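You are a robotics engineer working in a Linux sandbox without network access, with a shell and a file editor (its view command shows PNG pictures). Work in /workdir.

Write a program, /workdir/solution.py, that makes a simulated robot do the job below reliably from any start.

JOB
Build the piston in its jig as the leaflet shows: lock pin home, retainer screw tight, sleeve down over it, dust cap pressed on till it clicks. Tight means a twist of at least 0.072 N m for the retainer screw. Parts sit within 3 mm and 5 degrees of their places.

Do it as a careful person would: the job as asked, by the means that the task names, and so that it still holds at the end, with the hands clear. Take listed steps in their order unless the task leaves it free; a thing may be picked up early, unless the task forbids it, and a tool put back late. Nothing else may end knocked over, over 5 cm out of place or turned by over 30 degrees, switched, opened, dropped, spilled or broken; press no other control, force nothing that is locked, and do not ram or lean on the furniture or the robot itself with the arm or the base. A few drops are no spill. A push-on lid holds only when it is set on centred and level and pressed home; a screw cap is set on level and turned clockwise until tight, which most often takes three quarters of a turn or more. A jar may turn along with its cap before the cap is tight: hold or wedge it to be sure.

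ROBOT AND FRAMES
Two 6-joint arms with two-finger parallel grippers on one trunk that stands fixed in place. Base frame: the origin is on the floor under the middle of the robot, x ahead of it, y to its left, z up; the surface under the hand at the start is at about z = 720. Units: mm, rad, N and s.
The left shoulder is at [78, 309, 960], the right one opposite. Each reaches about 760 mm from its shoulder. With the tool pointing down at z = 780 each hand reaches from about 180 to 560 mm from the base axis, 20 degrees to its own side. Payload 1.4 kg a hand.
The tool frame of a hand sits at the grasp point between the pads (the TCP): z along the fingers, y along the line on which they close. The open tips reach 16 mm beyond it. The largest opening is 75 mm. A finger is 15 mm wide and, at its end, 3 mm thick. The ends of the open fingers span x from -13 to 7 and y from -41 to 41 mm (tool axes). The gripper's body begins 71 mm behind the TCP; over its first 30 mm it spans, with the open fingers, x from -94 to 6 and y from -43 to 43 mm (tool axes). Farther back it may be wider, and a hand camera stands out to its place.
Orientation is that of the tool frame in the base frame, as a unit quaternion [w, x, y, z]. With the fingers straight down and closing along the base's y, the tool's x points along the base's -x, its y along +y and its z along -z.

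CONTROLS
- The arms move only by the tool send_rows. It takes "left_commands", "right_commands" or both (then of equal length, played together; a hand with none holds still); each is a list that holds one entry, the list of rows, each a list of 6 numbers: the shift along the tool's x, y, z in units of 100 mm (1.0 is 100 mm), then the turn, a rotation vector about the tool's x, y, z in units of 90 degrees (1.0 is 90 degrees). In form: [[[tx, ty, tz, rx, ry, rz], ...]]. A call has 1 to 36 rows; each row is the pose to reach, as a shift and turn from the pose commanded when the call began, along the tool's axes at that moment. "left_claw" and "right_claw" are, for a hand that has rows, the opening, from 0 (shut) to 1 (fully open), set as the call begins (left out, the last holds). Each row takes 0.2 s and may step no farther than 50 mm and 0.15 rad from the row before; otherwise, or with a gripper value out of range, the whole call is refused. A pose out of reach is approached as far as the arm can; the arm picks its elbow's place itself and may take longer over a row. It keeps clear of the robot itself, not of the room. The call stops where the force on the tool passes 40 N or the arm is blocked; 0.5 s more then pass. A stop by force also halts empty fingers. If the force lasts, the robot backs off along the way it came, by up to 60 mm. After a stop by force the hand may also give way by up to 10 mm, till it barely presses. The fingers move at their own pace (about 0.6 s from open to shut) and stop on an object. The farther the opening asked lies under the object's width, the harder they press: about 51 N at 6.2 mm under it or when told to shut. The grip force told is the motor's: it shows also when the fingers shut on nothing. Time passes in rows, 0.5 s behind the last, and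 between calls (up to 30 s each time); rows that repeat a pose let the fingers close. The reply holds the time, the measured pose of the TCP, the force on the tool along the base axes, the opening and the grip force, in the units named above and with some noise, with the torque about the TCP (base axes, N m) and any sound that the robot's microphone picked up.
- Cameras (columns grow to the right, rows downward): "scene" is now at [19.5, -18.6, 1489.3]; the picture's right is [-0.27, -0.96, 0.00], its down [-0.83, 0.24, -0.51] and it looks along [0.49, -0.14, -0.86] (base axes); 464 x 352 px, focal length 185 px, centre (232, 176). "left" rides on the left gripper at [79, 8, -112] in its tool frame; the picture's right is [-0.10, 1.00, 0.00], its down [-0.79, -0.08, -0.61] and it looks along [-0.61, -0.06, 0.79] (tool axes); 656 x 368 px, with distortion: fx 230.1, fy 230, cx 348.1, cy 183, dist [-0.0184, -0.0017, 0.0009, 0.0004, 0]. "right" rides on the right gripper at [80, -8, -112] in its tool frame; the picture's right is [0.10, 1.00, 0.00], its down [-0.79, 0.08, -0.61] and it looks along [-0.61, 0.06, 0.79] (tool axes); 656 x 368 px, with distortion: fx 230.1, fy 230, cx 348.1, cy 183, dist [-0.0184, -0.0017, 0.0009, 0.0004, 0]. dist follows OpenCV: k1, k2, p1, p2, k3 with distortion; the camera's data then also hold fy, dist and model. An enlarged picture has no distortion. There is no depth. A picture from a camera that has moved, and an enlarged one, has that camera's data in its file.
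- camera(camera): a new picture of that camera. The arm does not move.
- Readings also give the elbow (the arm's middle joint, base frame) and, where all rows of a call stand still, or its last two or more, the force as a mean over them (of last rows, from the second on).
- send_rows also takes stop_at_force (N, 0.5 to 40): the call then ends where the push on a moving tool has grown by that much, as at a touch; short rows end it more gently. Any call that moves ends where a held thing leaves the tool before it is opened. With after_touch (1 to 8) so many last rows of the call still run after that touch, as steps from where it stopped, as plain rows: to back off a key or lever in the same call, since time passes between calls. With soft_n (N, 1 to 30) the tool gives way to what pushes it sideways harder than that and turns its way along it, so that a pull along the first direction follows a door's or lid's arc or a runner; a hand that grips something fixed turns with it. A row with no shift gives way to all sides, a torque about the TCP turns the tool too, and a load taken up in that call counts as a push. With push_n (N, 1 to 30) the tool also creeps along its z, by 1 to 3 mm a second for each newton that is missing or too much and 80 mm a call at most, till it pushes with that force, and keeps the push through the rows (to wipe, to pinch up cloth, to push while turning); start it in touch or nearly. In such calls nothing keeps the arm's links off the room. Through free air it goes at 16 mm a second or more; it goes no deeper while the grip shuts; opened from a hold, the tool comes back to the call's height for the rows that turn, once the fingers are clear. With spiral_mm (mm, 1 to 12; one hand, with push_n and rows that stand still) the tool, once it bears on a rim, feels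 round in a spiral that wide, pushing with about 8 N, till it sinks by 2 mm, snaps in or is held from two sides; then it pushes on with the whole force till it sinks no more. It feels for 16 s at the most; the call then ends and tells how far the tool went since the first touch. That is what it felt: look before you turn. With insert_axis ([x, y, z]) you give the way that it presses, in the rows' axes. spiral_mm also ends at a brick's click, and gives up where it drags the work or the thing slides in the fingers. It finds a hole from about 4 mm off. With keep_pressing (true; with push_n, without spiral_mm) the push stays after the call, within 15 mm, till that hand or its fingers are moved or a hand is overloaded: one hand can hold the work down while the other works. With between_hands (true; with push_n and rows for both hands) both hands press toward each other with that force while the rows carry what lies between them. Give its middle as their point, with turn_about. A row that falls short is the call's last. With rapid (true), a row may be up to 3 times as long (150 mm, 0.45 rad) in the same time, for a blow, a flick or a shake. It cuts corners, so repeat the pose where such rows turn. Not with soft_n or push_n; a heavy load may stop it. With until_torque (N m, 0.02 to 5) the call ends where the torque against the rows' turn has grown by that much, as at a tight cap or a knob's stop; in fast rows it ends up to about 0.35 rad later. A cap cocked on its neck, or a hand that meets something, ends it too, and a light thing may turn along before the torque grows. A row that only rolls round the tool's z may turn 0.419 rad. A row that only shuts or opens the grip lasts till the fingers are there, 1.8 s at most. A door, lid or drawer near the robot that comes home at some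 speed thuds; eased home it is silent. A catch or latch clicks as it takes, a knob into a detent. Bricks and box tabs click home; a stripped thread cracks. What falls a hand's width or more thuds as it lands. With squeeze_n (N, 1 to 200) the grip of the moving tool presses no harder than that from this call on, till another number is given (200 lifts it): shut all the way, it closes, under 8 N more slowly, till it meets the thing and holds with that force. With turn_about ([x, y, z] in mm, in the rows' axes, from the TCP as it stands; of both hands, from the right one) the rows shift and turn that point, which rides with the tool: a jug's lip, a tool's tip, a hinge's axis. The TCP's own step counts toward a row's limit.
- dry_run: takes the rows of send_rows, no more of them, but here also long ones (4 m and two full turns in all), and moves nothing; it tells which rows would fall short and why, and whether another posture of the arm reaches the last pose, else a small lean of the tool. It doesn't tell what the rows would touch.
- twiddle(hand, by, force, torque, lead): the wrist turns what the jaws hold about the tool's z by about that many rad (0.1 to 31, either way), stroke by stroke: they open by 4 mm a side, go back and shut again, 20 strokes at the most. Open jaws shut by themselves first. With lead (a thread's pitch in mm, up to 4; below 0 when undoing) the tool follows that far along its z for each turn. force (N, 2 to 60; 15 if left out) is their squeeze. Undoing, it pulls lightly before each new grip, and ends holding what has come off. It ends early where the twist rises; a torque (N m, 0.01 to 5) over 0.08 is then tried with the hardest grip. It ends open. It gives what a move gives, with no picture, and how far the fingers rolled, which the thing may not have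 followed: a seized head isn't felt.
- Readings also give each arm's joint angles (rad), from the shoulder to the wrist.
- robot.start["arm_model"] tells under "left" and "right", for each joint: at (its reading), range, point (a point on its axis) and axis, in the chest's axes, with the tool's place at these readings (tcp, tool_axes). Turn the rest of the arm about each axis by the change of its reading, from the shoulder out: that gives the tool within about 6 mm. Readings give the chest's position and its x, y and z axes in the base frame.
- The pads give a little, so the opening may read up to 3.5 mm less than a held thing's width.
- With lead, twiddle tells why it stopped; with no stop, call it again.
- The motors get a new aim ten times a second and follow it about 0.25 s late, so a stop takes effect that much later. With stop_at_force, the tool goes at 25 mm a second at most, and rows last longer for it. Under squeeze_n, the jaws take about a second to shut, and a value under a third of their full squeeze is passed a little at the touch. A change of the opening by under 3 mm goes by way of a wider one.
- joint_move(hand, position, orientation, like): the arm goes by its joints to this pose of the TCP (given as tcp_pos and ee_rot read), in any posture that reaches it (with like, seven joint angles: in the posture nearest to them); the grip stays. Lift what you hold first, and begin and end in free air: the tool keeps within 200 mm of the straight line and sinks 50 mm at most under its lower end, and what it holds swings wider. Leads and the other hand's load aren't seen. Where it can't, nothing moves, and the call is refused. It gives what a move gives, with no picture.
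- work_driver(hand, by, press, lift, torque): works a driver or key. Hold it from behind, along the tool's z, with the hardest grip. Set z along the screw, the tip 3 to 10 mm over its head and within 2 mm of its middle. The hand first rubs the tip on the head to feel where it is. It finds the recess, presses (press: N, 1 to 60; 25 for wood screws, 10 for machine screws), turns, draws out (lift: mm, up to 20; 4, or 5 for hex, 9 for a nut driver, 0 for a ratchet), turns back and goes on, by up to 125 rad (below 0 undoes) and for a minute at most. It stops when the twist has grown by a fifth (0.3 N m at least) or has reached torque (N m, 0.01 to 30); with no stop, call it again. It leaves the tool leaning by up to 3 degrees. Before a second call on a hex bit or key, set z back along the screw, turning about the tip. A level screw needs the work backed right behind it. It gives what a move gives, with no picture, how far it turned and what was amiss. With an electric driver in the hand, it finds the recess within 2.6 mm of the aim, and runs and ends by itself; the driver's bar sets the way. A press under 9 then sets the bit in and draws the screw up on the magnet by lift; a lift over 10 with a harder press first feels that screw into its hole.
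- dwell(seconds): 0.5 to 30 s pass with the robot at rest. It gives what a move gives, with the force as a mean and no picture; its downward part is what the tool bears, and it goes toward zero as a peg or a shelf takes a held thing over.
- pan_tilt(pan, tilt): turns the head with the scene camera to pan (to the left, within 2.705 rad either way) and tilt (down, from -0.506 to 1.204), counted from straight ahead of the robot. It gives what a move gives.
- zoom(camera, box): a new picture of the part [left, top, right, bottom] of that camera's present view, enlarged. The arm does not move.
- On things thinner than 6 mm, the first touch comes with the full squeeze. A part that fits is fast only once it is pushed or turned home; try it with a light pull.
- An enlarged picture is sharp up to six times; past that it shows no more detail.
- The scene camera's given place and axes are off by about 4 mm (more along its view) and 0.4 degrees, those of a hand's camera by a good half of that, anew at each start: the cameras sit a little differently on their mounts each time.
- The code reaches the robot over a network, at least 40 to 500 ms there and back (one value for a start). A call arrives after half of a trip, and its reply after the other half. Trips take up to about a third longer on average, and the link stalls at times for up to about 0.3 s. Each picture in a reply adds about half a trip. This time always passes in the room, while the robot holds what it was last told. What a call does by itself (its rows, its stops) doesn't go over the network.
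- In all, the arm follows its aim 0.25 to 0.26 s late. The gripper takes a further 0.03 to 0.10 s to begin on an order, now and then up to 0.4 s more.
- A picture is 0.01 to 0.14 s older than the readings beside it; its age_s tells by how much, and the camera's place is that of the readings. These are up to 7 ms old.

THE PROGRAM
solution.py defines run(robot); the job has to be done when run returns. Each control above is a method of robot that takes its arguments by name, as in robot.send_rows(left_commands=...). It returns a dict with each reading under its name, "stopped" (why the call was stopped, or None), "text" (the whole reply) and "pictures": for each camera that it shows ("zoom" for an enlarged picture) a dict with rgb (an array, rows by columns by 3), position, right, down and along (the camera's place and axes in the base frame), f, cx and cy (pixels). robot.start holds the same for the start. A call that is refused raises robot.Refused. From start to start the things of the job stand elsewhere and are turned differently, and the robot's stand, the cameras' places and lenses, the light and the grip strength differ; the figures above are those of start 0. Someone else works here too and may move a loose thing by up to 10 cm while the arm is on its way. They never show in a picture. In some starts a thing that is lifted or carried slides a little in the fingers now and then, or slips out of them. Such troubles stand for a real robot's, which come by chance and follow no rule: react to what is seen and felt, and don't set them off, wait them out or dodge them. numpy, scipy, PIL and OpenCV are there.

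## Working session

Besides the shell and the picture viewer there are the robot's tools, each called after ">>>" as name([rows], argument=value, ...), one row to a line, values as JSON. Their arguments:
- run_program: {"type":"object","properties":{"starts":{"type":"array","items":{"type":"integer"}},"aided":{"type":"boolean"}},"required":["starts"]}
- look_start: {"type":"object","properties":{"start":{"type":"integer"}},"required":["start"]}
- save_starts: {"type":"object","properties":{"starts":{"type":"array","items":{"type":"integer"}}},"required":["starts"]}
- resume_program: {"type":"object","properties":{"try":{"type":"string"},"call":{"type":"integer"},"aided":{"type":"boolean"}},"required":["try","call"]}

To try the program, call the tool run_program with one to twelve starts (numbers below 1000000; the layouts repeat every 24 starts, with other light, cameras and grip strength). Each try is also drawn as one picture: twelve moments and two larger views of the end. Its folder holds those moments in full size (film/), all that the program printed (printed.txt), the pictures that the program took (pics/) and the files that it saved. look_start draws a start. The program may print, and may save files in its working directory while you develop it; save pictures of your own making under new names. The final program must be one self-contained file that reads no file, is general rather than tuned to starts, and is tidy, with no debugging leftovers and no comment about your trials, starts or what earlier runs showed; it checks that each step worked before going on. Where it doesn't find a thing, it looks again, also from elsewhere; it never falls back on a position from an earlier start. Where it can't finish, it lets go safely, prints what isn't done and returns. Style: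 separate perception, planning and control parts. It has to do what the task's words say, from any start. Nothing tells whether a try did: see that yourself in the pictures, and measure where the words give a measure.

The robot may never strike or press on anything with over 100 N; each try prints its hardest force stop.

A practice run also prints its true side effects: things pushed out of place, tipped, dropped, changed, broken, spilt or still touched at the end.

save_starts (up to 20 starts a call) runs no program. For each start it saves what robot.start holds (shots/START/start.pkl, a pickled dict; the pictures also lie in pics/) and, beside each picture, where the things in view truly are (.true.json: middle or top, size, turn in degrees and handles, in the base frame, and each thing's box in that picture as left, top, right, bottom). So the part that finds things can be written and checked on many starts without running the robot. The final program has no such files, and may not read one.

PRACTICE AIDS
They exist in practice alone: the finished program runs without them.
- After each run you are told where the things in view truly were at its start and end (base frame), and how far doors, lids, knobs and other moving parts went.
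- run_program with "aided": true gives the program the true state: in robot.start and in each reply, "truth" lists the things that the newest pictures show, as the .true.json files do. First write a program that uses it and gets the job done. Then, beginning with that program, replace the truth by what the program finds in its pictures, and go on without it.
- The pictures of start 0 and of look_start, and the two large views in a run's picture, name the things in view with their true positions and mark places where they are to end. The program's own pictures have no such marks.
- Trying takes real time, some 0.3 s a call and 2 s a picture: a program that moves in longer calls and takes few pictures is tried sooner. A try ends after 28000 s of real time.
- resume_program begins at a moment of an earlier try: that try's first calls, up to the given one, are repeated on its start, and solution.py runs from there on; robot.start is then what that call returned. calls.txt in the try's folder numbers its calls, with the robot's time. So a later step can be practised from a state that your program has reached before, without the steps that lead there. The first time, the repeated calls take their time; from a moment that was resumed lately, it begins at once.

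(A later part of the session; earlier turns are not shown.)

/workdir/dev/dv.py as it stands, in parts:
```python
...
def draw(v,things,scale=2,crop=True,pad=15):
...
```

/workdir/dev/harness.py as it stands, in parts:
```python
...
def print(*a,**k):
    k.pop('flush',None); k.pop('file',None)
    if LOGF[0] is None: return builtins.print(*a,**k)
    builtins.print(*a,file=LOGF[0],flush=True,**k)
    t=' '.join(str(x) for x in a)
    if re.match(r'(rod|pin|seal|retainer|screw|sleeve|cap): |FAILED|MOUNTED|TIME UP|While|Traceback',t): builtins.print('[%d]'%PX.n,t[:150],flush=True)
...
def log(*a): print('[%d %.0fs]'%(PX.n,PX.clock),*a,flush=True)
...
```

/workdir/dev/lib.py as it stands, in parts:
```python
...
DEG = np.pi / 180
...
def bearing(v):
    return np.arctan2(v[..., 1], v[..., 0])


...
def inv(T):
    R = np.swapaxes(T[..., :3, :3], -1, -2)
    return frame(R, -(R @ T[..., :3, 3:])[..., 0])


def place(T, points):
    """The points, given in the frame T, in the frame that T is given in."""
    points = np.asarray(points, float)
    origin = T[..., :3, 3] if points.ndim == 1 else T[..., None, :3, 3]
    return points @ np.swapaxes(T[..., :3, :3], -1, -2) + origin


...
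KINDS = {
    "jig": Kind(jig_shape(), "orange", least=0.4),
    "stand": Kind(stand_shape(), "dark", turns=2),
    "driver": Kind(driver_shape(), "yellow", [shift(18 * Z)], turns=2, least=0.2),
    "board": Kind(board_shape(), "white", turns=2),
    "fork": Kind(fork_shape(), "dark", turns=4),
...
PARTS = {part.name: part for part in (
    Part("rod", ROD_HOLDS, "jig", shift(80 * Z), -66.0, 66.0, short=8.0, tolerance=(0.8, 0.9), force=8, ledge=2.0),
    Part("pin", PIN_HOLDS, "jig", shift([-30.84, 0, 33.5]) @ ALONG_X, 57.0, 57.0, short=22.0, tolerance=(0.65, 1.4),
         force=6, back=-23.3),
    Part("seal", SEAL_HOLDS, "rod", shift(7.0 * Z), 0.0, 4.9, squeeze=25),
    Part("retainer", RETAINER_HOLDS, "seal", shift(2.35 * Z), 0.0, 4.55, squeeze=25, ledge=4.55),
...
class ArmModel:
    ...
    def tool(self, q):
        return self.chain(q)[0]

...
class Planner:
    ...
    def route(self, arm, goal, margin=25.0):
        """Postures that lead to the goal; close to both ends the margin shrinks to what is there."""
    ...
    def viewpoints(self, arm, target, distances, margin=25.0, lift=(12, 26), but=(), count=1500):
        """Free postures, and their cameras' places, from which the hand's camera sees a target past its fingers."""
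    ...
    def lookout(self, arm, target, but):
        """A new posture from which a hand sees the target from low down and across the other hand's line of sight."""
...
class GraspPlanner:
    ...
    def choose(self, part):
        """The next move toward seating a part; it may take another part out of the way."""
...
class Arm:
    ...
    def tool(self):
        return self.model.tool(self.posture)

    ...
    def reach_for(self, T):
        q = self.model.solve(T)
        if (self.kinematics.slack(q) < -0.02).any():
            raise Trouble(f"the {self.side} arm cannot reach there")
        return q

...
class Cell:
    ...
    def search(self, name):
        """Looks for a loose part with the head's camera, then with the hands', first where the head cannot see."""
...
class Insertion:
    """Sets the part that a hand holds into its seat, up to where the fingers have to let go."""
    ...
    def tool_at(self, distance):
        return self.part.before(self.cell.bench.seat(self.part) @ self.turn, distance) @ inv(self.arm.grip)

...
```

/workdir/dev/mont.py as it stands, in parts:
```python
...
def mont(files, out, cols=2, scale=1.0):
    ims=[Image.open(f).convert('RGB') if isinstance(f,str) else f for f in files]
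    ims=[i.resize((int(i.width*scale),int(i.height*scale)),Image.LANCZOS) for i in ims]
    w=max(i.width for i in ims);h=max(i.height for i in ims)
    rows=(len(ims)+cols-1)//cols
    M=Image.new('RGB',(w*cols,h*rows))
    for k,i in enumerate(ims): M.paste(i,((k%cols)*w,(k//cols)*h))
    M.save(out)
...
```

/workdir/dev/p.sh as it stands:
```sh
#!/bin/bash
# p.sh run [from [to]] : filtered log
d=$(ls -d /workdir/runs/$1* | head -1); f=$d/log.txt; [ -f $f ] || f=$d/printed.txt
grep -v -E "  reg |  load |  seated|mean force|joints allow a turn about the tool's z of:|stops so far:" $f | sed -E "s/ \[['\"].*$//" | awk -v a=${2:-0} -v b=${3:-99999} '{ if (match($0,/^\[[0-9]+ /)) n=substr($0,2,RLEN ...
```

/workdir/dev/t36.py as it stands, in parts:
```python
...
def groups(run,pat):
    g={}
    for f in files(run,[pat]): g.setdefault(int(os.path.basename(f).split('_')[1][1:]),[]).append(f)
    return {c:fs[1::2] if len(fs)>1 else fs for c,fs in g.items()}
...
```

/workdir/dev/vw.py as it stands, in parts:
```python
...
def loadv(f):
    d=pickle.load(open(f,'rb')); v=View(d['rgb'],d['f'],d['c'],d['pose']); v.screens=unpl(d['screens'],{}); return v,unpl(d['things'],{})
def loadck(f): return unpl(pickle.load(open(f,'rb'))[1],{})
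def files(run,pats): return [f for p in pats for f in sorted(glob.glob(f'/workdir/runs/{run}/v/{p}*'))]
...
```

View /tmp/a.png

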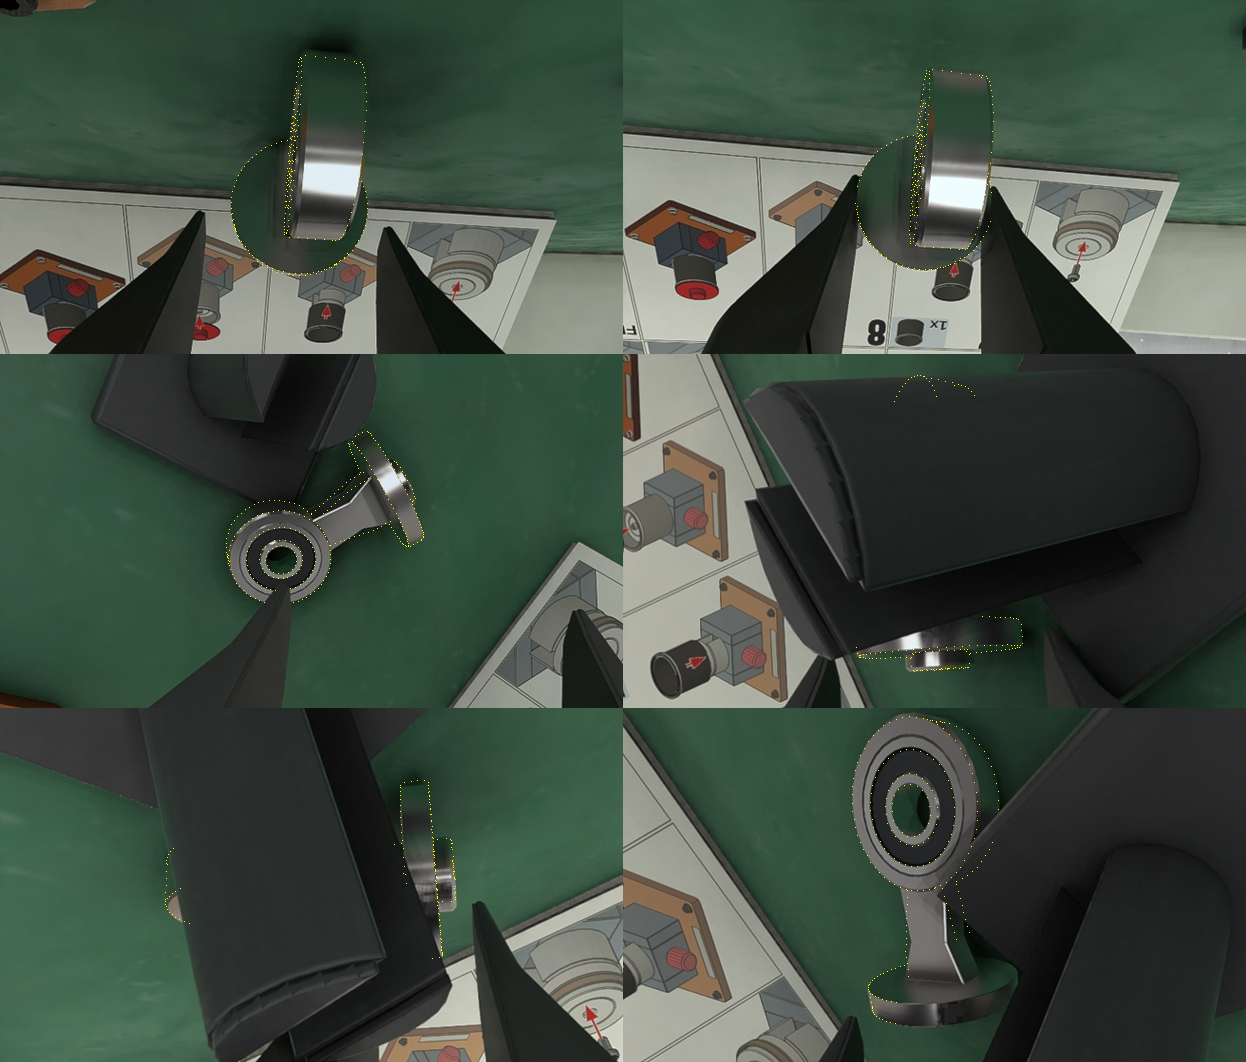

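```bash
cd /workdir/dev; cat > t63.py <<'E'
from vw import *
ims=[]
for f in files('036_start119',['*c89_*','*c152_*','*c192_*','*c241_*','*c243_*','*c246_*']):
    v,th=loadv(f); fk=[(s,T) for s,T in v.screens if s is KINDS['fork'].shape]
    print(f.split('/')[-1],[(T[:3,3].round(1),round(bearing(T[:3,0])/DEG)) for s,T in fk]); ims.append(draw(v,fk,.95,False))
mont(ims,'/tmp/a.png',2)
c=loadck('/workdir/runs/036_start119/ck_woken.pkl'); print({n:c.bench.poses[n][:3,3].round(1).tolist() for n in c.bench.poses})
E
python3 t63.py
```

```text
005_c89_st_rod_r.pkl [(array([581.8,  56.5, 719.7]), 0)]
014_c152_ex_rod_l.pkl [(array([581.8,  56.5, 719.7]), 0)]
018_c192_ex_rod_l.pkl [(array([581.8,  56.5, 719.7]), 0)]
021_c241_st_rod_l.pkl [(array([581.8,  56.5, 719.7]), 0)]
022_c243_ex_rod_l.pkl [(array([581.8,  56.5, 719.7]), 0)]
023_c246_rf_rod_l.pkl [(array([581.8,  56.5, 719.7]), 0)]
{'leaflet': [728.8, -120.6, 720.0], 'jig': [520.2, -144.0, 720.0], 'stand': [600.4, -394.1, 719.5], 'driver': [598.6, -393.8, 738.4], 'board': [447.7, -338.3, 720.2], 'fork': [581.8, 56.5, 719.7], 'rest': [465.4, 16.3, 720.0], 'cap': [498.0, 249.1, 720.1], 'sleeve': [395.8, -29.3, 720.1], 'seal': [444.2, -313.5, 741.9], 'retainer': [456.2, -392.8, 740.9], 'pin': [422.9, 125.0, 731.3], 'rod': [651.4, -57.5, 743.3], 'screw': [356.7, -371.9, 731.7]}
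```

View /tmp/a.png

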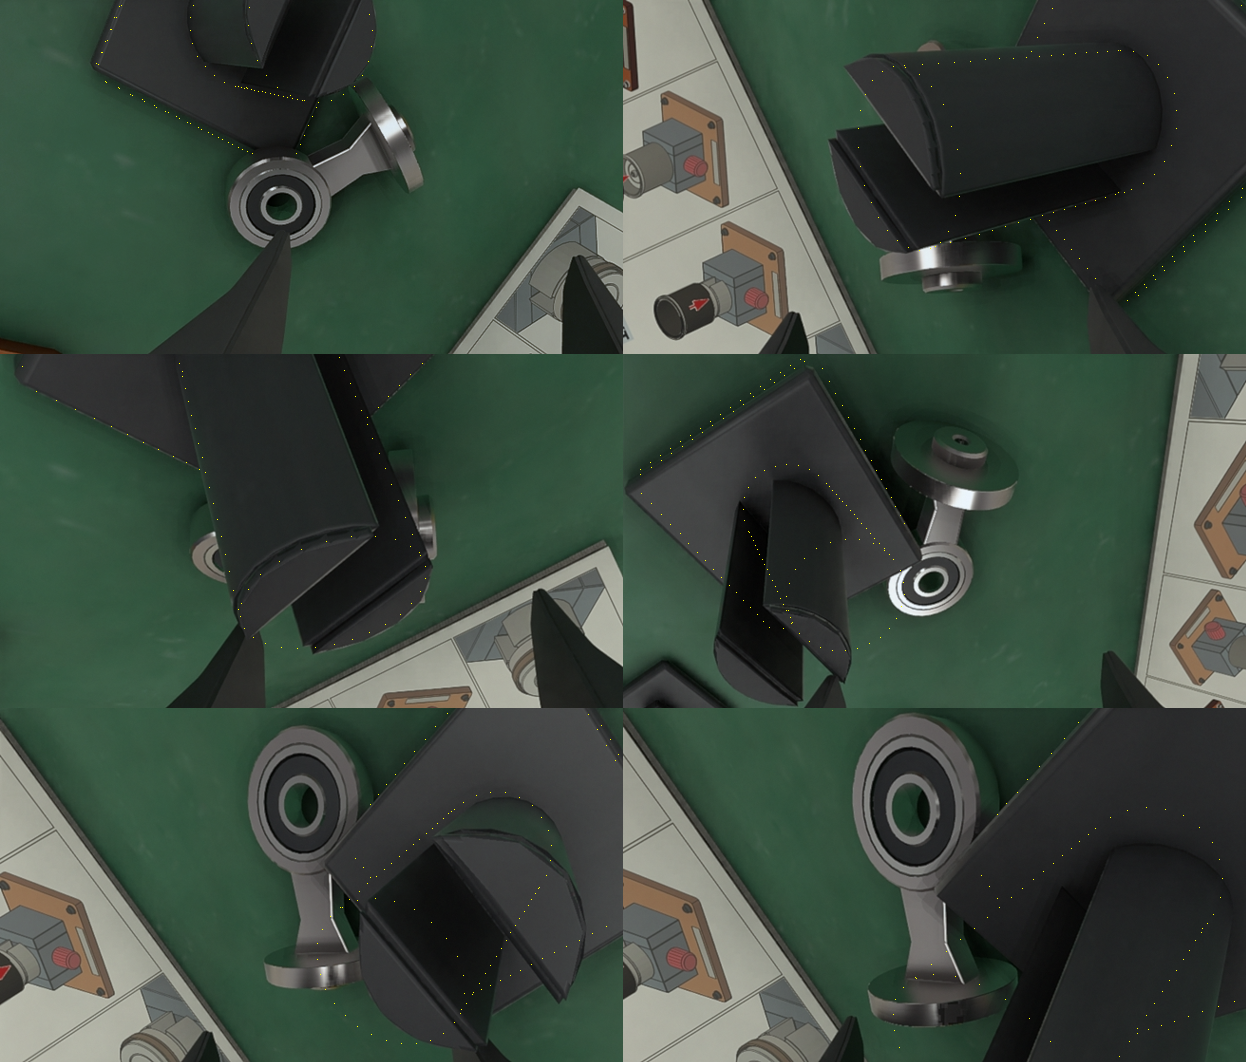

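```bash
cd /workdir; W=150 X="line_up|line [lr]" dev/p.sh 036_start99 45 290 | sed -E 's/ +/ /g' | cut -c1-125 | head -120
```

```text
[53 149s] choose rod left hold 0 seat cost 5.1 spare 17 skew 0 tilt 41 slope 1 | tilt -40 slope 0
[55 158s] examine rod left 0.53 at [431.97 21.86 738.87] [-0.68 0.71 0.17] moved [-0.14 -1.21 0. ] turn [-2.03 3.27 0.43] dz 
[58 170s] refine rod score 0.57 seen 1.00 moved [ 0.01 -0.52 0. ] turn [ 0.05 0.05 -0.03] dz -0.1
[60 175s] advance (-0.3,) off [ 1.17 -0.16 0.87] rot [-0.25 -0.3 -0.21]
[61 177s] jaws l 0 -> 45.7
[67 192s] measure rod tip [-2.23 -5.07 72.79] axis [0.82 1.71] spin -0.2
[75 212s] measure rod tip [ 1.25 -0.42 70.92] axis [-0.96 0.9 ] spin 0.1
[76 216s] advance (1.0,) off [-0.42 1.27 3.61] rot [-0.49 -0.5 0.05]
[77 218s] advance (3.0,) off [-0.12 1.55 3.61] rot [-0.47 -0.55 0.1 ]
[80 219s] measure rod tip [-0.69 1.56 66.09] axis [-0.68 0.7 ] spin 0.2
[81 222s] lean F 0.0 off [ 1.67 -0.73 8.14] rot [-0.59 -0.63 0.03] read [-5.1 4.4 0.6]
[82 224s] lean F 1.2 off [ 0.92 -2. 2.84] rot [-0.55 -0.02 0.05] read [-1.8 2.5 0.9]
[83 228s] lean F 2.1 off [1.55 1.28 2. ] rot [ 0.54 -0.21 -0.56] read [ 3.2 -4.6 6.4]
[84 231s] lean F 2.0 off [1.4 0.17 3.86] rot [-0.14 -0.5 0.17] read [0.3 1. 5.5]
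[85 235s] lean F 2.1 off [-1.22 -0.51 3.82] rot [ 0.46 0.61 -1. ] read [-3. 3.9 2.7]
[86 238s] lean F 3.0 off [-0.82 0.19 3.29] rot [-0.2 0.23 0.13] read [ 1.2 -2.8 5.7]
[87 242s] lean F 4.2 off [-1.02 -0.94 2.73] rot [ 0.12 0.93 -0.91] read [ 0.6 -0.2 7.9]
[88 245s] lean F 5.8 off [-0.59 -0.57 2.45] rot [-0.53 0.31 0.26] read [ 1.1 -1.2 9.2]
[89 249s] lean F 5.8 off [-0.41 -2.04 3.67] rot [ 0.02 0.95 -1.22] read [ 0.8 -1.6 9.4]
[90 252s] lean F 8.0 off [-1.52 -0.26 2.72] rot [-0.89 0.96 0.19] read [-0.7 1.7 9.4]
[91 256s] lean F 8.1 off [-0.6 -1.82 3.16] rot [-0.93 1.01 -0.32] read [ 2.5 -1.9 11.9]
[91 256s] feed None left 52.4
[94 257s] measure rod tip [-0.39 -1.42 65.7 ] axis [0.74 1.18] spin -0.2
[95 260s] lean F 0.0 off [ 4.21 -1.03 10.04] rot [-0.21 -1.12 -0.22] read [-1.7 1.5 1.5]
[96 262s] lean F 1.2 off [ 4.35 -0.12 4.94] rot [-0.18 -1. 0.05] read [-2.3 2.3 2.2]
[97 266s] lean F 2.2 off [-2.09 -0.5 4.14] rot [ 0.03 0.51 -0.23] read [-0.5 2.2 3.7]
[98 270s] lean F 2.0 off [0.8 1.76 4.24] rot [-0. -0.07 0.1 ] read [ 2.3 -2.7 5.9]
[99 273s] lean F 3.1 off [-2.64 -2.25 3.71] rot [-0.35 0.69 -0.4 ] read [1. 0.1 5.6]
[100 276s] lean F 4.2 off [-1.59 -1.44 3.39] rot [-0.67 0.41 0.18] read [ 0.4 -1.5 8.3]
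[101 280s] lean F 5.9 off [-0.94 -1.16 2.62] rot [-0.21 1.12 -0.87] read [-3.3 2.4 8. ]
[102 284s] lean F 8.1 off [-0.38 -0.47 1.9 ] rot [-0.84 0.48 0.33] read [ 0. -1. 11.3]
[103 287s] lean F 8.0 off [-0.64 -1.86 3.89] rot [-0.38 1.15 -1.12] read [ 0.2 -0.1 10.7]
[104 291s] lean F 8.1 off [-0.6 0.13 3.72] rot [-0.97 0.65 0.36] read [-1. 2.9 9.5]
[104 291s] feed None left 54.0
[107 292s] measure rod tip [-0.69 -1.36 65.88] axis [0.78 1.41] spin 0.2
[111 297s] measure rod tip [-0.07 -1.87 75.59] axis [0.32 0.98] spin -0.0
[118 311s] measure rod tip [ 0.28 -2.17 72.46] axis [0.25 0.89] spin 0.0
[122 318s] measure rod tip [-0.13 1.22 67.31] axis [-0.06 0.19] spin 0.5
[128 330s] measure rod tip [-1.04 -1.6 69.05] axis [0.13 0.57] spin 0.0
[130 336s] advance (1.0,) off [ 0.5 -1.74 5.96] rot [-0.24 -0.09 -0.09]
[131 338s] advance (3.0,) off [ 0.12 -1.45 5.12] rot [-0.16 0.01 -0.08]
[134 339s] measure rod tip [-0.52 -0.38 67.94] axis [0.2 0.14] spin 0.0
[138 343s] measure rod tip [ 3.37 -2.76 75.77] axis [-0.55 0.5 ] spin 0.0
[145 361s] measure rod tip [ 0.68 0.19 69.02] axis [ 0.17 -0.35] spin 0.1
[150 370s] measure rod tip [-1.11 -0.65 69.24] axis [0.39 0.13] spin 0.4
[155 379s] measure rod tip [-0.23 -1.23 70.63] axis [0.37 0.33] spin 0.4
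[156 382s] advance (1.0,) off [-1.56 0.94 3.32] rot [0.26 0.85 0.35]
[157 384s] advance (3.0,) off [-1.38 1.04 3.18] rot [0.33 0.79 0.35]
[160 386s] measure rod tip [-2.18 1.19 66.11] axis [ 0.86 -0.29] spin 0.4
[164 390s] measure rod tip [-0.43 0.84 70.49] axis [ 0.28 -0.23] spin 0.3
[170 402s] measure rod tip [ 0.02 -1.72 68.3 ] axis [0.5 0.32] spin 0.3
[176 413s] measure rod tip [ 0.8 -0.55 69.32] axis [ 0.18 -0.2 ] spin 0.5
[177 417s] advance (1.0,) off [ 1.24 -0.99 3.87] rot [0.25 0.17 0.44]
[178 419s] advance (3.0,) off [ 1.49 -0.81 3.66] rot [0.31 0.13 0.44]
[181 420s] measure rod tip [ 1.54 -1.15 67.81] axis [ 0.25 -0.29] spin 0.5
[185 425s] measure rod tip [-0.73 0.89 71.12] axis [ 0.14 -0.25] spin 0.0
[188 433s] measure rod tip [ 0.47 -0.43 70.65] axis [-0.11 0.27] spin 0.3
[189 437s] advance (1.0,) off [0.98 0.71 4.01] rot [ 0.3 -0.17 0.27]
[190 439s] advance (3.0,) off [1.56 1.52 3.63] rot [ 0.72 -0.19 0.26]
[193 440s] measure rod tip [ 0.85 1.94 66.06] axis [-0.11 -0.96] spin 0.3
[197 445s] measure rod tip [-1.18 0.62 68.82] axis [ 0.57 -0.43] spin 0.1
[202 454s] measure rod tip [ 0.05 -1.29 70.56] axis [0.04 0.26] spin 0.5
[207 463s] measure rod tip [-0.48 -0.65 69.35] axis [ 0.52 -0.1 ] spin 0.5
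[215 480s] measure rod tip [-0.36 -0.03 70.74] axis [-0.28 0.36] spin 0.0
[217 486s] advance (1.0,) off [-0.42 0.8 3.14] rot [ 0.01 -0.03 0.02]
[218 488s] advance (3.0,) off [-0.54 0.43 3.14] rot [ 0.15 0.06 -0.03]
[221 489s] measure rod tip [-0.99 1.07 66.04] axis [-0.05 -0.25] spin 0.0
[222 493s] lean F 0.0 off [-0. 0.33 7.99] rot [ 0.27 -0.25 -0.02] read [-3. 3.3 2.1]
[223 494s] lean F 1.2 off [0.63 0.54 2.75] rot [ 0.18 -0.19 0.02] read [-1.4 1.8 3.2]
[224 498s] lean F 2.0 off [ 0.06 -0.83 1.62] rot [ 0.03 0.52 -0.55] read [-3.9 4.4 2.6]
[225 502s] lean F 2.0 off [ 0.87 -0.85 4.18] rot [-0.41 -0.09 0.26] read [-0.8 1.6 4.5]
[226 505s] lean F 2.0 off [ 0.21 -0.16 4.01] rot [ 0.46 0.78 -0.9 ] read [-0.9 1.9 3.5]
[227 509s] lean F 3.0 off [-0.4 -0.64 3.6 ] rot [-0.27 0.28 0.21] read [0.1 0.7 5. ]
[228 512s] lean F 4.2 off [-0.16 0.57 2.95] rot [ 0.42 1. -0.81] read [-0.5 0.9 6.7]
[229 516s] lean F 5.8 off [-0.37 -0.92 2.47] rot [-0.68 0.8 0.29] read [ 1.4 -0.3 9.1]
[230 519s] lean F 5.8 off [-0.09 -1.8 3.79] rot [-0.06 1.16 -0.92] read [-1.4 1.9 10. ]
[231 523s] lean F 8.0 off [-0.38 -0.28 3.24] rot [-0.82 1.04 0.2 ] read [-0.1 2.1 10.6]
[232 526s] lean F 8.0 off [-0.31 -0.93 3.39] rot [-0.74 1.13 -0.11] read [-0.1 1.1 11.5]
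[232 526s] feed None left 52.3
[235 528s] measure rod tip [ 0.24 -2.18 65.57] axis [0.77 0.88] spin -0.1
[239 532s] measure rod tip [ 1.91 -0.27 76.72] axis [-0.11 0.19] spin 0.4
[246 550s] measure rod tip [ 1.34 -0.19 71.02] axis [-0.67 0.19] spin 0.5
[247 554s] advance (1.0,) off [1.47 1.61 4.08] rot [ 0.03 -0.55 0.53]
[248 556s] advance (3.0,) off [2.25 0.74 3.4 ] rot [-0.16 -0.73 0.54]
[251 557s] measure rod tip [ 0.95 0.34 65.95] axis [-0.45 0.22] spin 0.5
[252 560s] lean F 0.0 off [ 3.85 -5.46 7.2 ] rot [-0.84 -1.12 -0.12] read [0.2 0.3 1.5]
[253 562s] lean F 0.0 off [ 5.69 -3.93 6.52] rot [-0.95 -1.19 0. ] read [-0.2 1.2 0.4]
[254 564s] lean F 0.0 off [ 4.81 -5.05 8.29] rot [-0.91 -1.2 -0.15] read [ 1.1 -0.4 0.4]
[255 566s] lean F 1.2 off [ 4.43 -3.26 1. ] rot [-1.02 -0.72 0.1 ] read [0.3 1.3 0.4]
[256 568s] lean F 1.2 off [ 4.19 -2.97 1.29] rot [-1.17 -0.45 0.21] read [-0.9 4.4 0.9]
[257 570s] lean F 1.2 off [ 3.91 -2.91 0.68] rot [-1.02 -0.34 0.25] read [-1.6 3.9 -0.7]
[258 572s] lean F 1.2 off [ 5.01 -4.7 1.7 ] rot [-1.39 -0.52 0.15] read [2.3 0. 1. ]
[259 574s] lean F 1.2 off [ 3.88 -4.5 0.08] rot [-1.48 -0.34 0.21] read [-1.7 4. 0.6]
[260 576s] lean F 1.2 off [ 4.09 -4.67 3.7 ] rot [-1.41 -0.3 0.2 ] read [-1.6 3.3 1.3]
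[261 579s] lean F 2.2 off [ 3.23 -3.27 0.88] rot [-0.86 0.26 -0.41] read [2.1 0.8 1.9]
[262 583s] lean F 2.0 off [ 3. -3.69 0. ] rot [-1.03 -0.34 -0.09] read [0.7 0.8 1.4]
[263 586s] lean F 2.0 off [ 3.33 -4.05 2.96] rot [-1.1 -0.22 -0.17] read [-1.4 2.5 2.6]
[264 590s] lean F 2.6 off [ 3.19 -1.28 1.97] rot [-0.85 0.11 0.12] read [-0.7 1.5 1.8]
[265 593s] lean F 2.1 off [ 1.82 -4.33 1.46] rot [-1.23 -0.01 0.05] read [0.7 2.6 1.4]
[266 597s] lean F 2.0 off [ 2.34 -4.22 1.91] rot [-1.22 0.17 -0.17] read [-0.5 2.1 1.9]
[267 600s] lean F 2.0 off [ 1.99 -3.65 0.37] rot [-1.22 0. -0.03] read [0.3 1.9 1.7]
[268 604s] lean F 2.0 off [ 2.29 -4.27 2.32] rot [-1.46 -0.07 0.06] read [1.2 1.1 2.4]
[269 608s] lean F 2.0 off [ 1.46 -3.05 -1.68] rot [-1.3 0.23 0.02] read [-1.1 4. 0.8]
[270 611s] lean F 2.0 off [ 1.56 -3.17 0.67] rot [-1.32 0.18 0.19] read [-0.7 3.1 1.5]
[271 614s] lean F 2.0 off [ 2.14 -3.89 -1.76] rot [-1.39 0.16 -0.1 ] read [2.1 1.6 0.5]
[272 618s] lean F 2.0 off [ 1.25 -3.26 -2.08] rot [-1.23 0.4 0.12] read [0.4 3.1 0.9]
[272 618s] feed None left -2.8
[275 620s] measure rod tip [ 5.23 -2.33 8.33] axis [-2.54 0.36] spin 0.0
[277 624s] jaws l 57.1 -> 56.9
[280 627s] inspect rod score 0.62 edges 0.62 worst 0.62 col 0.99 [ 0.13 0.12 0.46 -0.25 1.69 0.02] misfit [0.46 0.18 1.71]
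== checkpoint rod call 280 t 627 cpu 95
== real 884
[287 636s] choose pin left hold 0 seat cost 4.0 spare 18 skew 0 tilt 15 slope 0 | tilt 21 slope 0
[288 642s] jaws l 75.0 -> 74.9
[290 648s] examine pin left 0.48 at [397.21 -22.24 729.54] [-0.32 -0.94 -0.11] moved [-0.13 -2.01 0. ] turn [ 0.14 -0.05 -0.7
```

```bash
cd /workdir/dev; grep -nE "^\[(7[2-9]|80|21[89]|22[01]|24[89]|25[01]|27[3-5]) " ../runs/036_start99/log.txt | cut -c1-150 | grep -E "reg|load|measure"; python3 vw.py 036_start99 '*c80_*' '*c221_*'  -c 2 -s 0.95
```

```text
18:[74 212s]   reg left 0.88 [-0.47 -1.18  0.7  -0.   -0.02 -0.18]
19:[75 212s]   load rod 1 edges [0.6] change [-0.47 -0.45  0.  ] [ 0.54 -0.52 -0.04] w 45.7
20:[75 212s] measure rod tip [ 1.25 -0.42 70.92] axis [-0.96  0.9 ] spin 0.1
24:[79 219s]   reg left 0.84 [ 0.34  0.16  0.17  0.05 -0.06 -0.01]
25:[80 219s]   load rod 1 edges [0.56] change [-0.18 -0.23  0.  ] [ 0.26 -0.19 -0.01] w 45.7
26:[80 219s] measure rod tip [-0.69  1.56 66.09] axis [-0.68  0.7 ] spin 0.2
151:[220 489s]   reg left 0.87 [-0.36 -0.6  -0.06 -0.05  0.03 -0.04]
152:[221 489s]   load rod 1 edges [0.58] change [ 0.02 -0.08 -0.  ] [ 0.09 -0.02 -0.01] w 45.7
153:[221 489s] measure rod tip [-0.99  1.07 66.04] axis [-0.05 -0.25] spin 0.0
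180:[250 557s]   reg left 0.87 [ 1.07  0.68  0.4   0.01 -0.14  0.1 ]
181:[251 557s]   load rod 1 edges [0.6] change [-0.02  0.15 -0.  ] [-0.21 -0.03  0.02] w 45.7
182:[251 557s] measure rod tip [ 0.95  0.34 65.95] axis [-0.45  0.22] spin 0.5
205:[274 620s]   reg left 0.64 [ 0.54  1.46 -0.31  0.05  0.06  0.1 ]
206:[275 620s]   load rod 1 edges [0.53] change [ 0.98 -2.64 -0.18] [3.33 1.12 0.24] w 45.7
207:[275 620s] measure rod tip [ 5.23 -2.33  8.33] axis [-2.54  0.36] spin 0.0
008_c80_me_rod_l.pkl 009_c80_me_rod_l.pkl 056_c221_me_rod_l.pkl 057_c221_me_rod_l.pkl 
```

View /tmp/a.png

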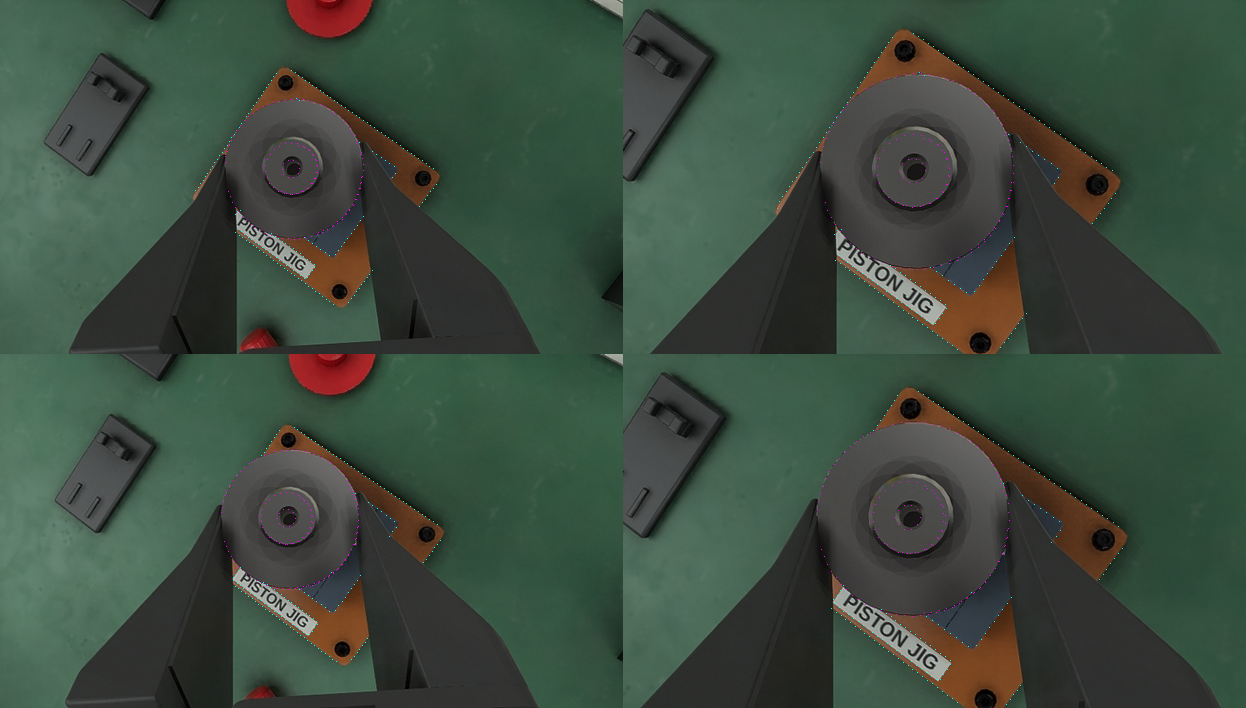

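```bash
cd /workdir/dev; cat > t64.py <<'E'
"""how often a measurement had one view only"""
import glob,re,collections,sys
for f in sorted(glob.glob('/workdir/runs/03[3-9]*/log.txt')+glob.glob('/workdir/runs/04*/log.txt')):
    c=collections.Counter(); last=None
    for l in open(f):
        m=re.search(r'  load (\w+) (\d)',l)
        if m: last=m.groups()
        if ' measure ' in l and last: c[last]+=1
    one={k[0]:'%d/%d'%(v,v+c[k[0],'2']) for k,v in list(c.items()) if k[1]=='1'}
    if one: print(f.split('/')[3],one)
E
python3 t64.py; cat > t65.py <<'E'
from vw import *
c=loadck('/workdir/runs/036_start99/ck_woken.pkl'); b=c.bench; L,R=c.arms; P=c.planner; part=PARTS['rod']
m=c.grasps.choose(part); arm=m.arm; print(arm.side,m.cost,m.seats)
arm.load='rod'; arm.grip=inv(m.grasp); del b.poses['rod']; arm.width=46
ins=Insertion(c,m); arm.q=arm.reach_for(ins.tool_at(part.entry+14)); arm.play=np.zeros(6); print('q',arm.q/DEG, arm.tool[:3,2])
arm.reserved=[arm.reach_for(ins.tool_at(part.short))]; target=place(ins.tool_at(part.entry+3),ins.tip); print(target)
o=arm.other
for dist in ((165,260),(260,400)):
  for margin in (30,18):
    keep=P.arm_hides,P.things_hide
    q,e=P.viewpoints(o,target,dist,margin,but=['jig'],count=3000); n=len(q)
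    P.arm_hides=lambda a,e,t: np.zeros(len(e),bool); n2=len(P.viewpoints(o,target,dist,margin,but=['jig'],count=3000)[0])
    P.things_hide=lambda e,t,b: np.zeros(len(e),bool); n3=len(P.viewpoints(o,target,dist,margin,but=['jig'],count=3000)[0])
    P.arm_hides,P.things_hide=keep; print(dist,margin,n,n2,n3)
for k in range(3):
    q=P.lookout(o,target,['jig']); print('lookout',q)
    if q is not None:
        try: print(len(P.route(o,q)))
        except NoWay as e: print(e)
E
python3 t65.py
```

```text
033_start23 {'rod': '1/5'}
034_start51 {'rod': '4/4'}
035_start80 {'screw': '3/3'}
036_start99 {'rod': '32/32'}
left 5.112756398159003 True
q [-44.4   54.58 -29.41 -29.8   38.08 -98.27] [ 0.49  0.41 -0.77]
[524.73  43.06 803.  ]
(165, 260) 30 0 0 0
(165, 260) 18 0 0 0
(260, 400) 30 9 7 14
(260, 400) 18 37 23 33
lookout None
lookout None
lookout None
```

```bash
cd /workdir; W=150 X="line_up|line [lr]|lean" dev/p.sh 036_start116 45 600 | sed -E 's/ +/ /g' | cut -c1-125 | grep -vE "advance|jaws|refine" | head -110
```

```text
[54 164s] choose rod left hold 3 LAY cost 7.7 spare 18 skew 0 tilt 22 slope 4 | tilt 20 slope 4
[56 176s] examine rod left 0.53 at [559.48 38.04 741.38] [-0.25 0.97 0.07] moved [-0.15 -0.42 0. ] turn [-0.67 0.74 -0.89] dz
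[71 223s] choose rod left hold 0 seat cost 4.0 spare 17 skew 0 tilt -37 slope 0 | tilt 48 slope 0
[74 232s] examine rod left 0.53 at [368.64 297.77 741.38] [0.03 1. 0.07] moved [-11.36 -2.23 0. ] turn [-0.28 -0.72 -1.93] dz
 [reply 84] stopped in row 20 (left hand): the held thing left the tool; the commanded pose is now the measured one heard Non
rod: the rod slipped out of the fingers
[93 281s] inspect rod score 0.21 edges 0.31 worst 0.29 col 0.79 [ 0.02 0.01 -0.43 -0.17 1.43 0. ] misfit [inf inf inf]
[107 296s] likely rod [[415.0, 83.0, 736.0]]
[110 316s] examine rod left {'fallen': True} 0.36 at [414.82 82.91 738.98] [-0.98 0.1 0.2 ] moved [-0.18 -0.19 3.08] turn [-2
[110 316s] choose rod right hold 0 seat cost 5.0 spare 17 skew 0 tilt 38 slope 1 | tilt -40 slope 0
[113 346s] examine rod right 0.54 at [414.9 83.38 738.98] [-0.97 0.08 0.22] moved [0.08 0.47 0. ] turn [1.67 0.9 0.98] dz 1.6
[127 385s] measure rod tip [-3.06 0.35 75.26] axis [ 1.72 -0.92] spin -0.5
[137 405s] measure rod tip [ 0.84 3.61 70.88] axis [-0.23 -0.88] spin 0.1
[144 417s] measure rod tip [ 0.14 1.21 68.69] axis [-0.21 -0.18] spin -0.0
[157 463s] feed None left 48.6
[162 464s] measure rod tip [ 2.27 -2.71 61.04] axis [ 0.25 -0.84] spin 0.1
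[173 505s] feed None left 49.5
[178 506s] measure rod tip [ 2.49 -1.64 61.62] axis [-0.27 1.12] spin -0.8
[189 548s] feed None left 49.6
[194 549s] measure rod tip [ 3.37 -2.47 61.68] axis [-1.16 0.19] spin 0.5
[194 549s] feed None left 0.3
[200 558s] measure rod tip [ 1.33 3.6 81.58] axis [-0.47 -2.58] spin 0.2
[206 567s] measure rod tip [-0.49 4.84 70.45] axis [ 0.47 -2.55] spin -1.2
[212 576s] measure rod tip [ 1.19 0.63 68.8 ] axis [-0.36 -0.4 ] spin -0.1
[225 621s] feed None left 49.0
[230 623s] measure rod tip [ 2.28 -0.69 62.41] axis [0.12 0.54] spin -1.0
[241 665s] feed None left 49.4
[246 666s] measure rod tip [ 1.56 2.2 64.24] axis [-1.36 -1.4 ] spin -0.4
[253 681s] measure rod tip [ 0.73 0.08 74.67] axis [-0.27 0.09] spin -0.8
[258 689s] measure rod tip [ 0.93 2.06 70.23] axis [-0.11 -1.15] spin 0.3
[265 700s] measure rod tip [ 0.16 0.54 65.29] axis [ 0.14 -0.91] spin -0.1
[277 744s] feed None left 47.4
[282 746s] measure rod tip [ 1.39 -0.9 62.33] axis [0.01 1.42] spin -0.7
[293 788s] feed None left 48.8
[298 789s] measure rod tip [ 1.53 -1.86 62.28] axis [-0.25 0.81] spin -1.3
[304 799s] measure rod tip [ 1.19 -2.7 68.01] axis [-1.2 1.72] spin 2.0
[310 810s] measure rod tip [ 0.3 2.38 68.83] axis [ 0.29 -0.61] spin -0.0
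[318 822s] measure rod tip [ 1.14 -0.07 69.51] axis [0.12 0.47] spin 0.1
[332 870s] feed None left 48.0
[337 872s] measure rod tip [ 2.16 0.73 62.27] axis [ 0.17 -0.86] spin -1.9
[348 913s] feed None left 49.0
[353 914s] measure rod tip [ 4.39 -0.76 62.35] axis [-2.07 0.68] spin 0.2
[363 953s] feed None left 49.6
[368 955s] measure rod tip [ 2.33 -1.22 62.14] axis [1.27 0.23] spin -0.1
[375 968s] measure rod tip [-3.29 -0.91 73.29] axis [2.91 0.63] spin -8.1
[382 983s] measure rod tip [ 0.08 2.35 71.12] axis [ 0.28 -0.26] spin -1.2
[390 996s] measure rod tip [ 2.65 0.42 73.61] axis [-0.51 -0.08] spin -0.8
[397 1006s] measure rod tip [ 0.95 2.1 72.11] axis [ 0.14 -0.3 ] spin -0.6
[404 1023s] feed None left -1.2
[409 1025s] measure rod tip [0.13 1.13 9.84] axis [0. 0.02] spin 0.1
[416 1036s] inspect rod score 0.44 edges 0.54 worst 0.50 col 0.87 [-0.15 -0.86 0.28 0.01 0.05 -0.01] misfit [0.28 0.87 0.05]
== checkpoint rod call 416 t 1036 cpu 196
== real 1429
[424 1054s] choose pin left hold 0 seat cost 3.9 spare 18 skew 0 tilt 15 slope 0 | tilt 21 slope 0
[426 1064s] examine pin left 0.45 at [336.22 24.43 729.53] [ 0.48 -0.87 -0.11] moved [-0.67 -0.72 0. ] turn [ 0.08 0.04 -0.52
[440 1093s] measure pin tip [ 1.02 1. -71.59] axis [-0.78 -0.05] spin 0.0
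[449 1109s] measure pin tip [ 3.41 3.56 -60.36] axis [ 2.34 -0.53] spin 0.7
[458 1126s] measure pin tip [ 5.95 3.13 -59.88] axis [ 7.01 -0.67] spin 1.8
[466 1141s] measure pin tip [ 1.66 3.92 -60.74] axis [ 1.52 -0.28] spin 1.7
[473 1160s] feed None left -0.5
[478 1162s] measure pin tip [ -0.93 0.01 -22. ] axis [-0.46 0.2 ] spin -0.0
[485 1172s] inspect pin score 0.42 edges 0.49 worst 0.49 col 0.94 [ 1.47 -0.04 -22.26 -0.86 -0.99 0.03] misfit [22.26 1.47 1.
[485 1172s] push left cost 6.7 z [ 0.78 -0.21 -0.59] y [0.54 0.7 0.46] lever [1.51]
[505 1236s] feed None left 0.8
[512 1246s] inspect pin score 0.39 edges 0.49 worst 0.45 col 0.85 [ 0.34 -0.37 -0.54 -1.22 0.4 0.04] misfit [0.54 0.5 1.29]
== checkpoint pin call 512 t 1246 cpu 227
== real 1613
[520 1262s] choose seal right hold 0 seat cost 2.0 spare 17 skew 0 tilt 14 slope 0 | tilt 14 slope 0
[523 1272s] examine seal right 0.79 at [ 373.48 -220.98 745.24] [-0. 0. 1.] moved [ 0.64 -1.54 0. ] turn [-0.16 -0.24 -0.01] 
[537 1303s] measure seal tip [ 0.19 -1.95 19.15] axis [-0.27 -0.08] spin 29.6
[548 1323s] measure seal tip [0.78 0.76 9.6 ] axis [-3.65 -2.91] spin 30.3
[557 1341s] measure seal tip [ 1.95 0.11 12.41] axis [-2.74 -1.59] spin 29.0
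[567 1364s] measure seal tip [1.01 0.88 9.63] axis [-1.26 -1.34] spin 29.1
[571 1379s] feed None left 0.0
[576 1381s] measure seal tip [-2.11 -1.91 0.71] axis [-1.72 -1.62] spin 29.2
seal: the right arm cannot reach there
[596 1415s] likely seal [[378.0, -222.0, 735.0]]
[599 1428s] examine seal right {'fallen': True} 0.71 at [ 374.34 -221.4 745.45] [-0. 0. 1.] moved [-3.37 0.81 10.52] turn [ 0
[599 1428s] choose seal right hold 0 seat cost 2.1 spare 17 skew 0 tilt 20 slope 0 | tilt 19 slope 0
```

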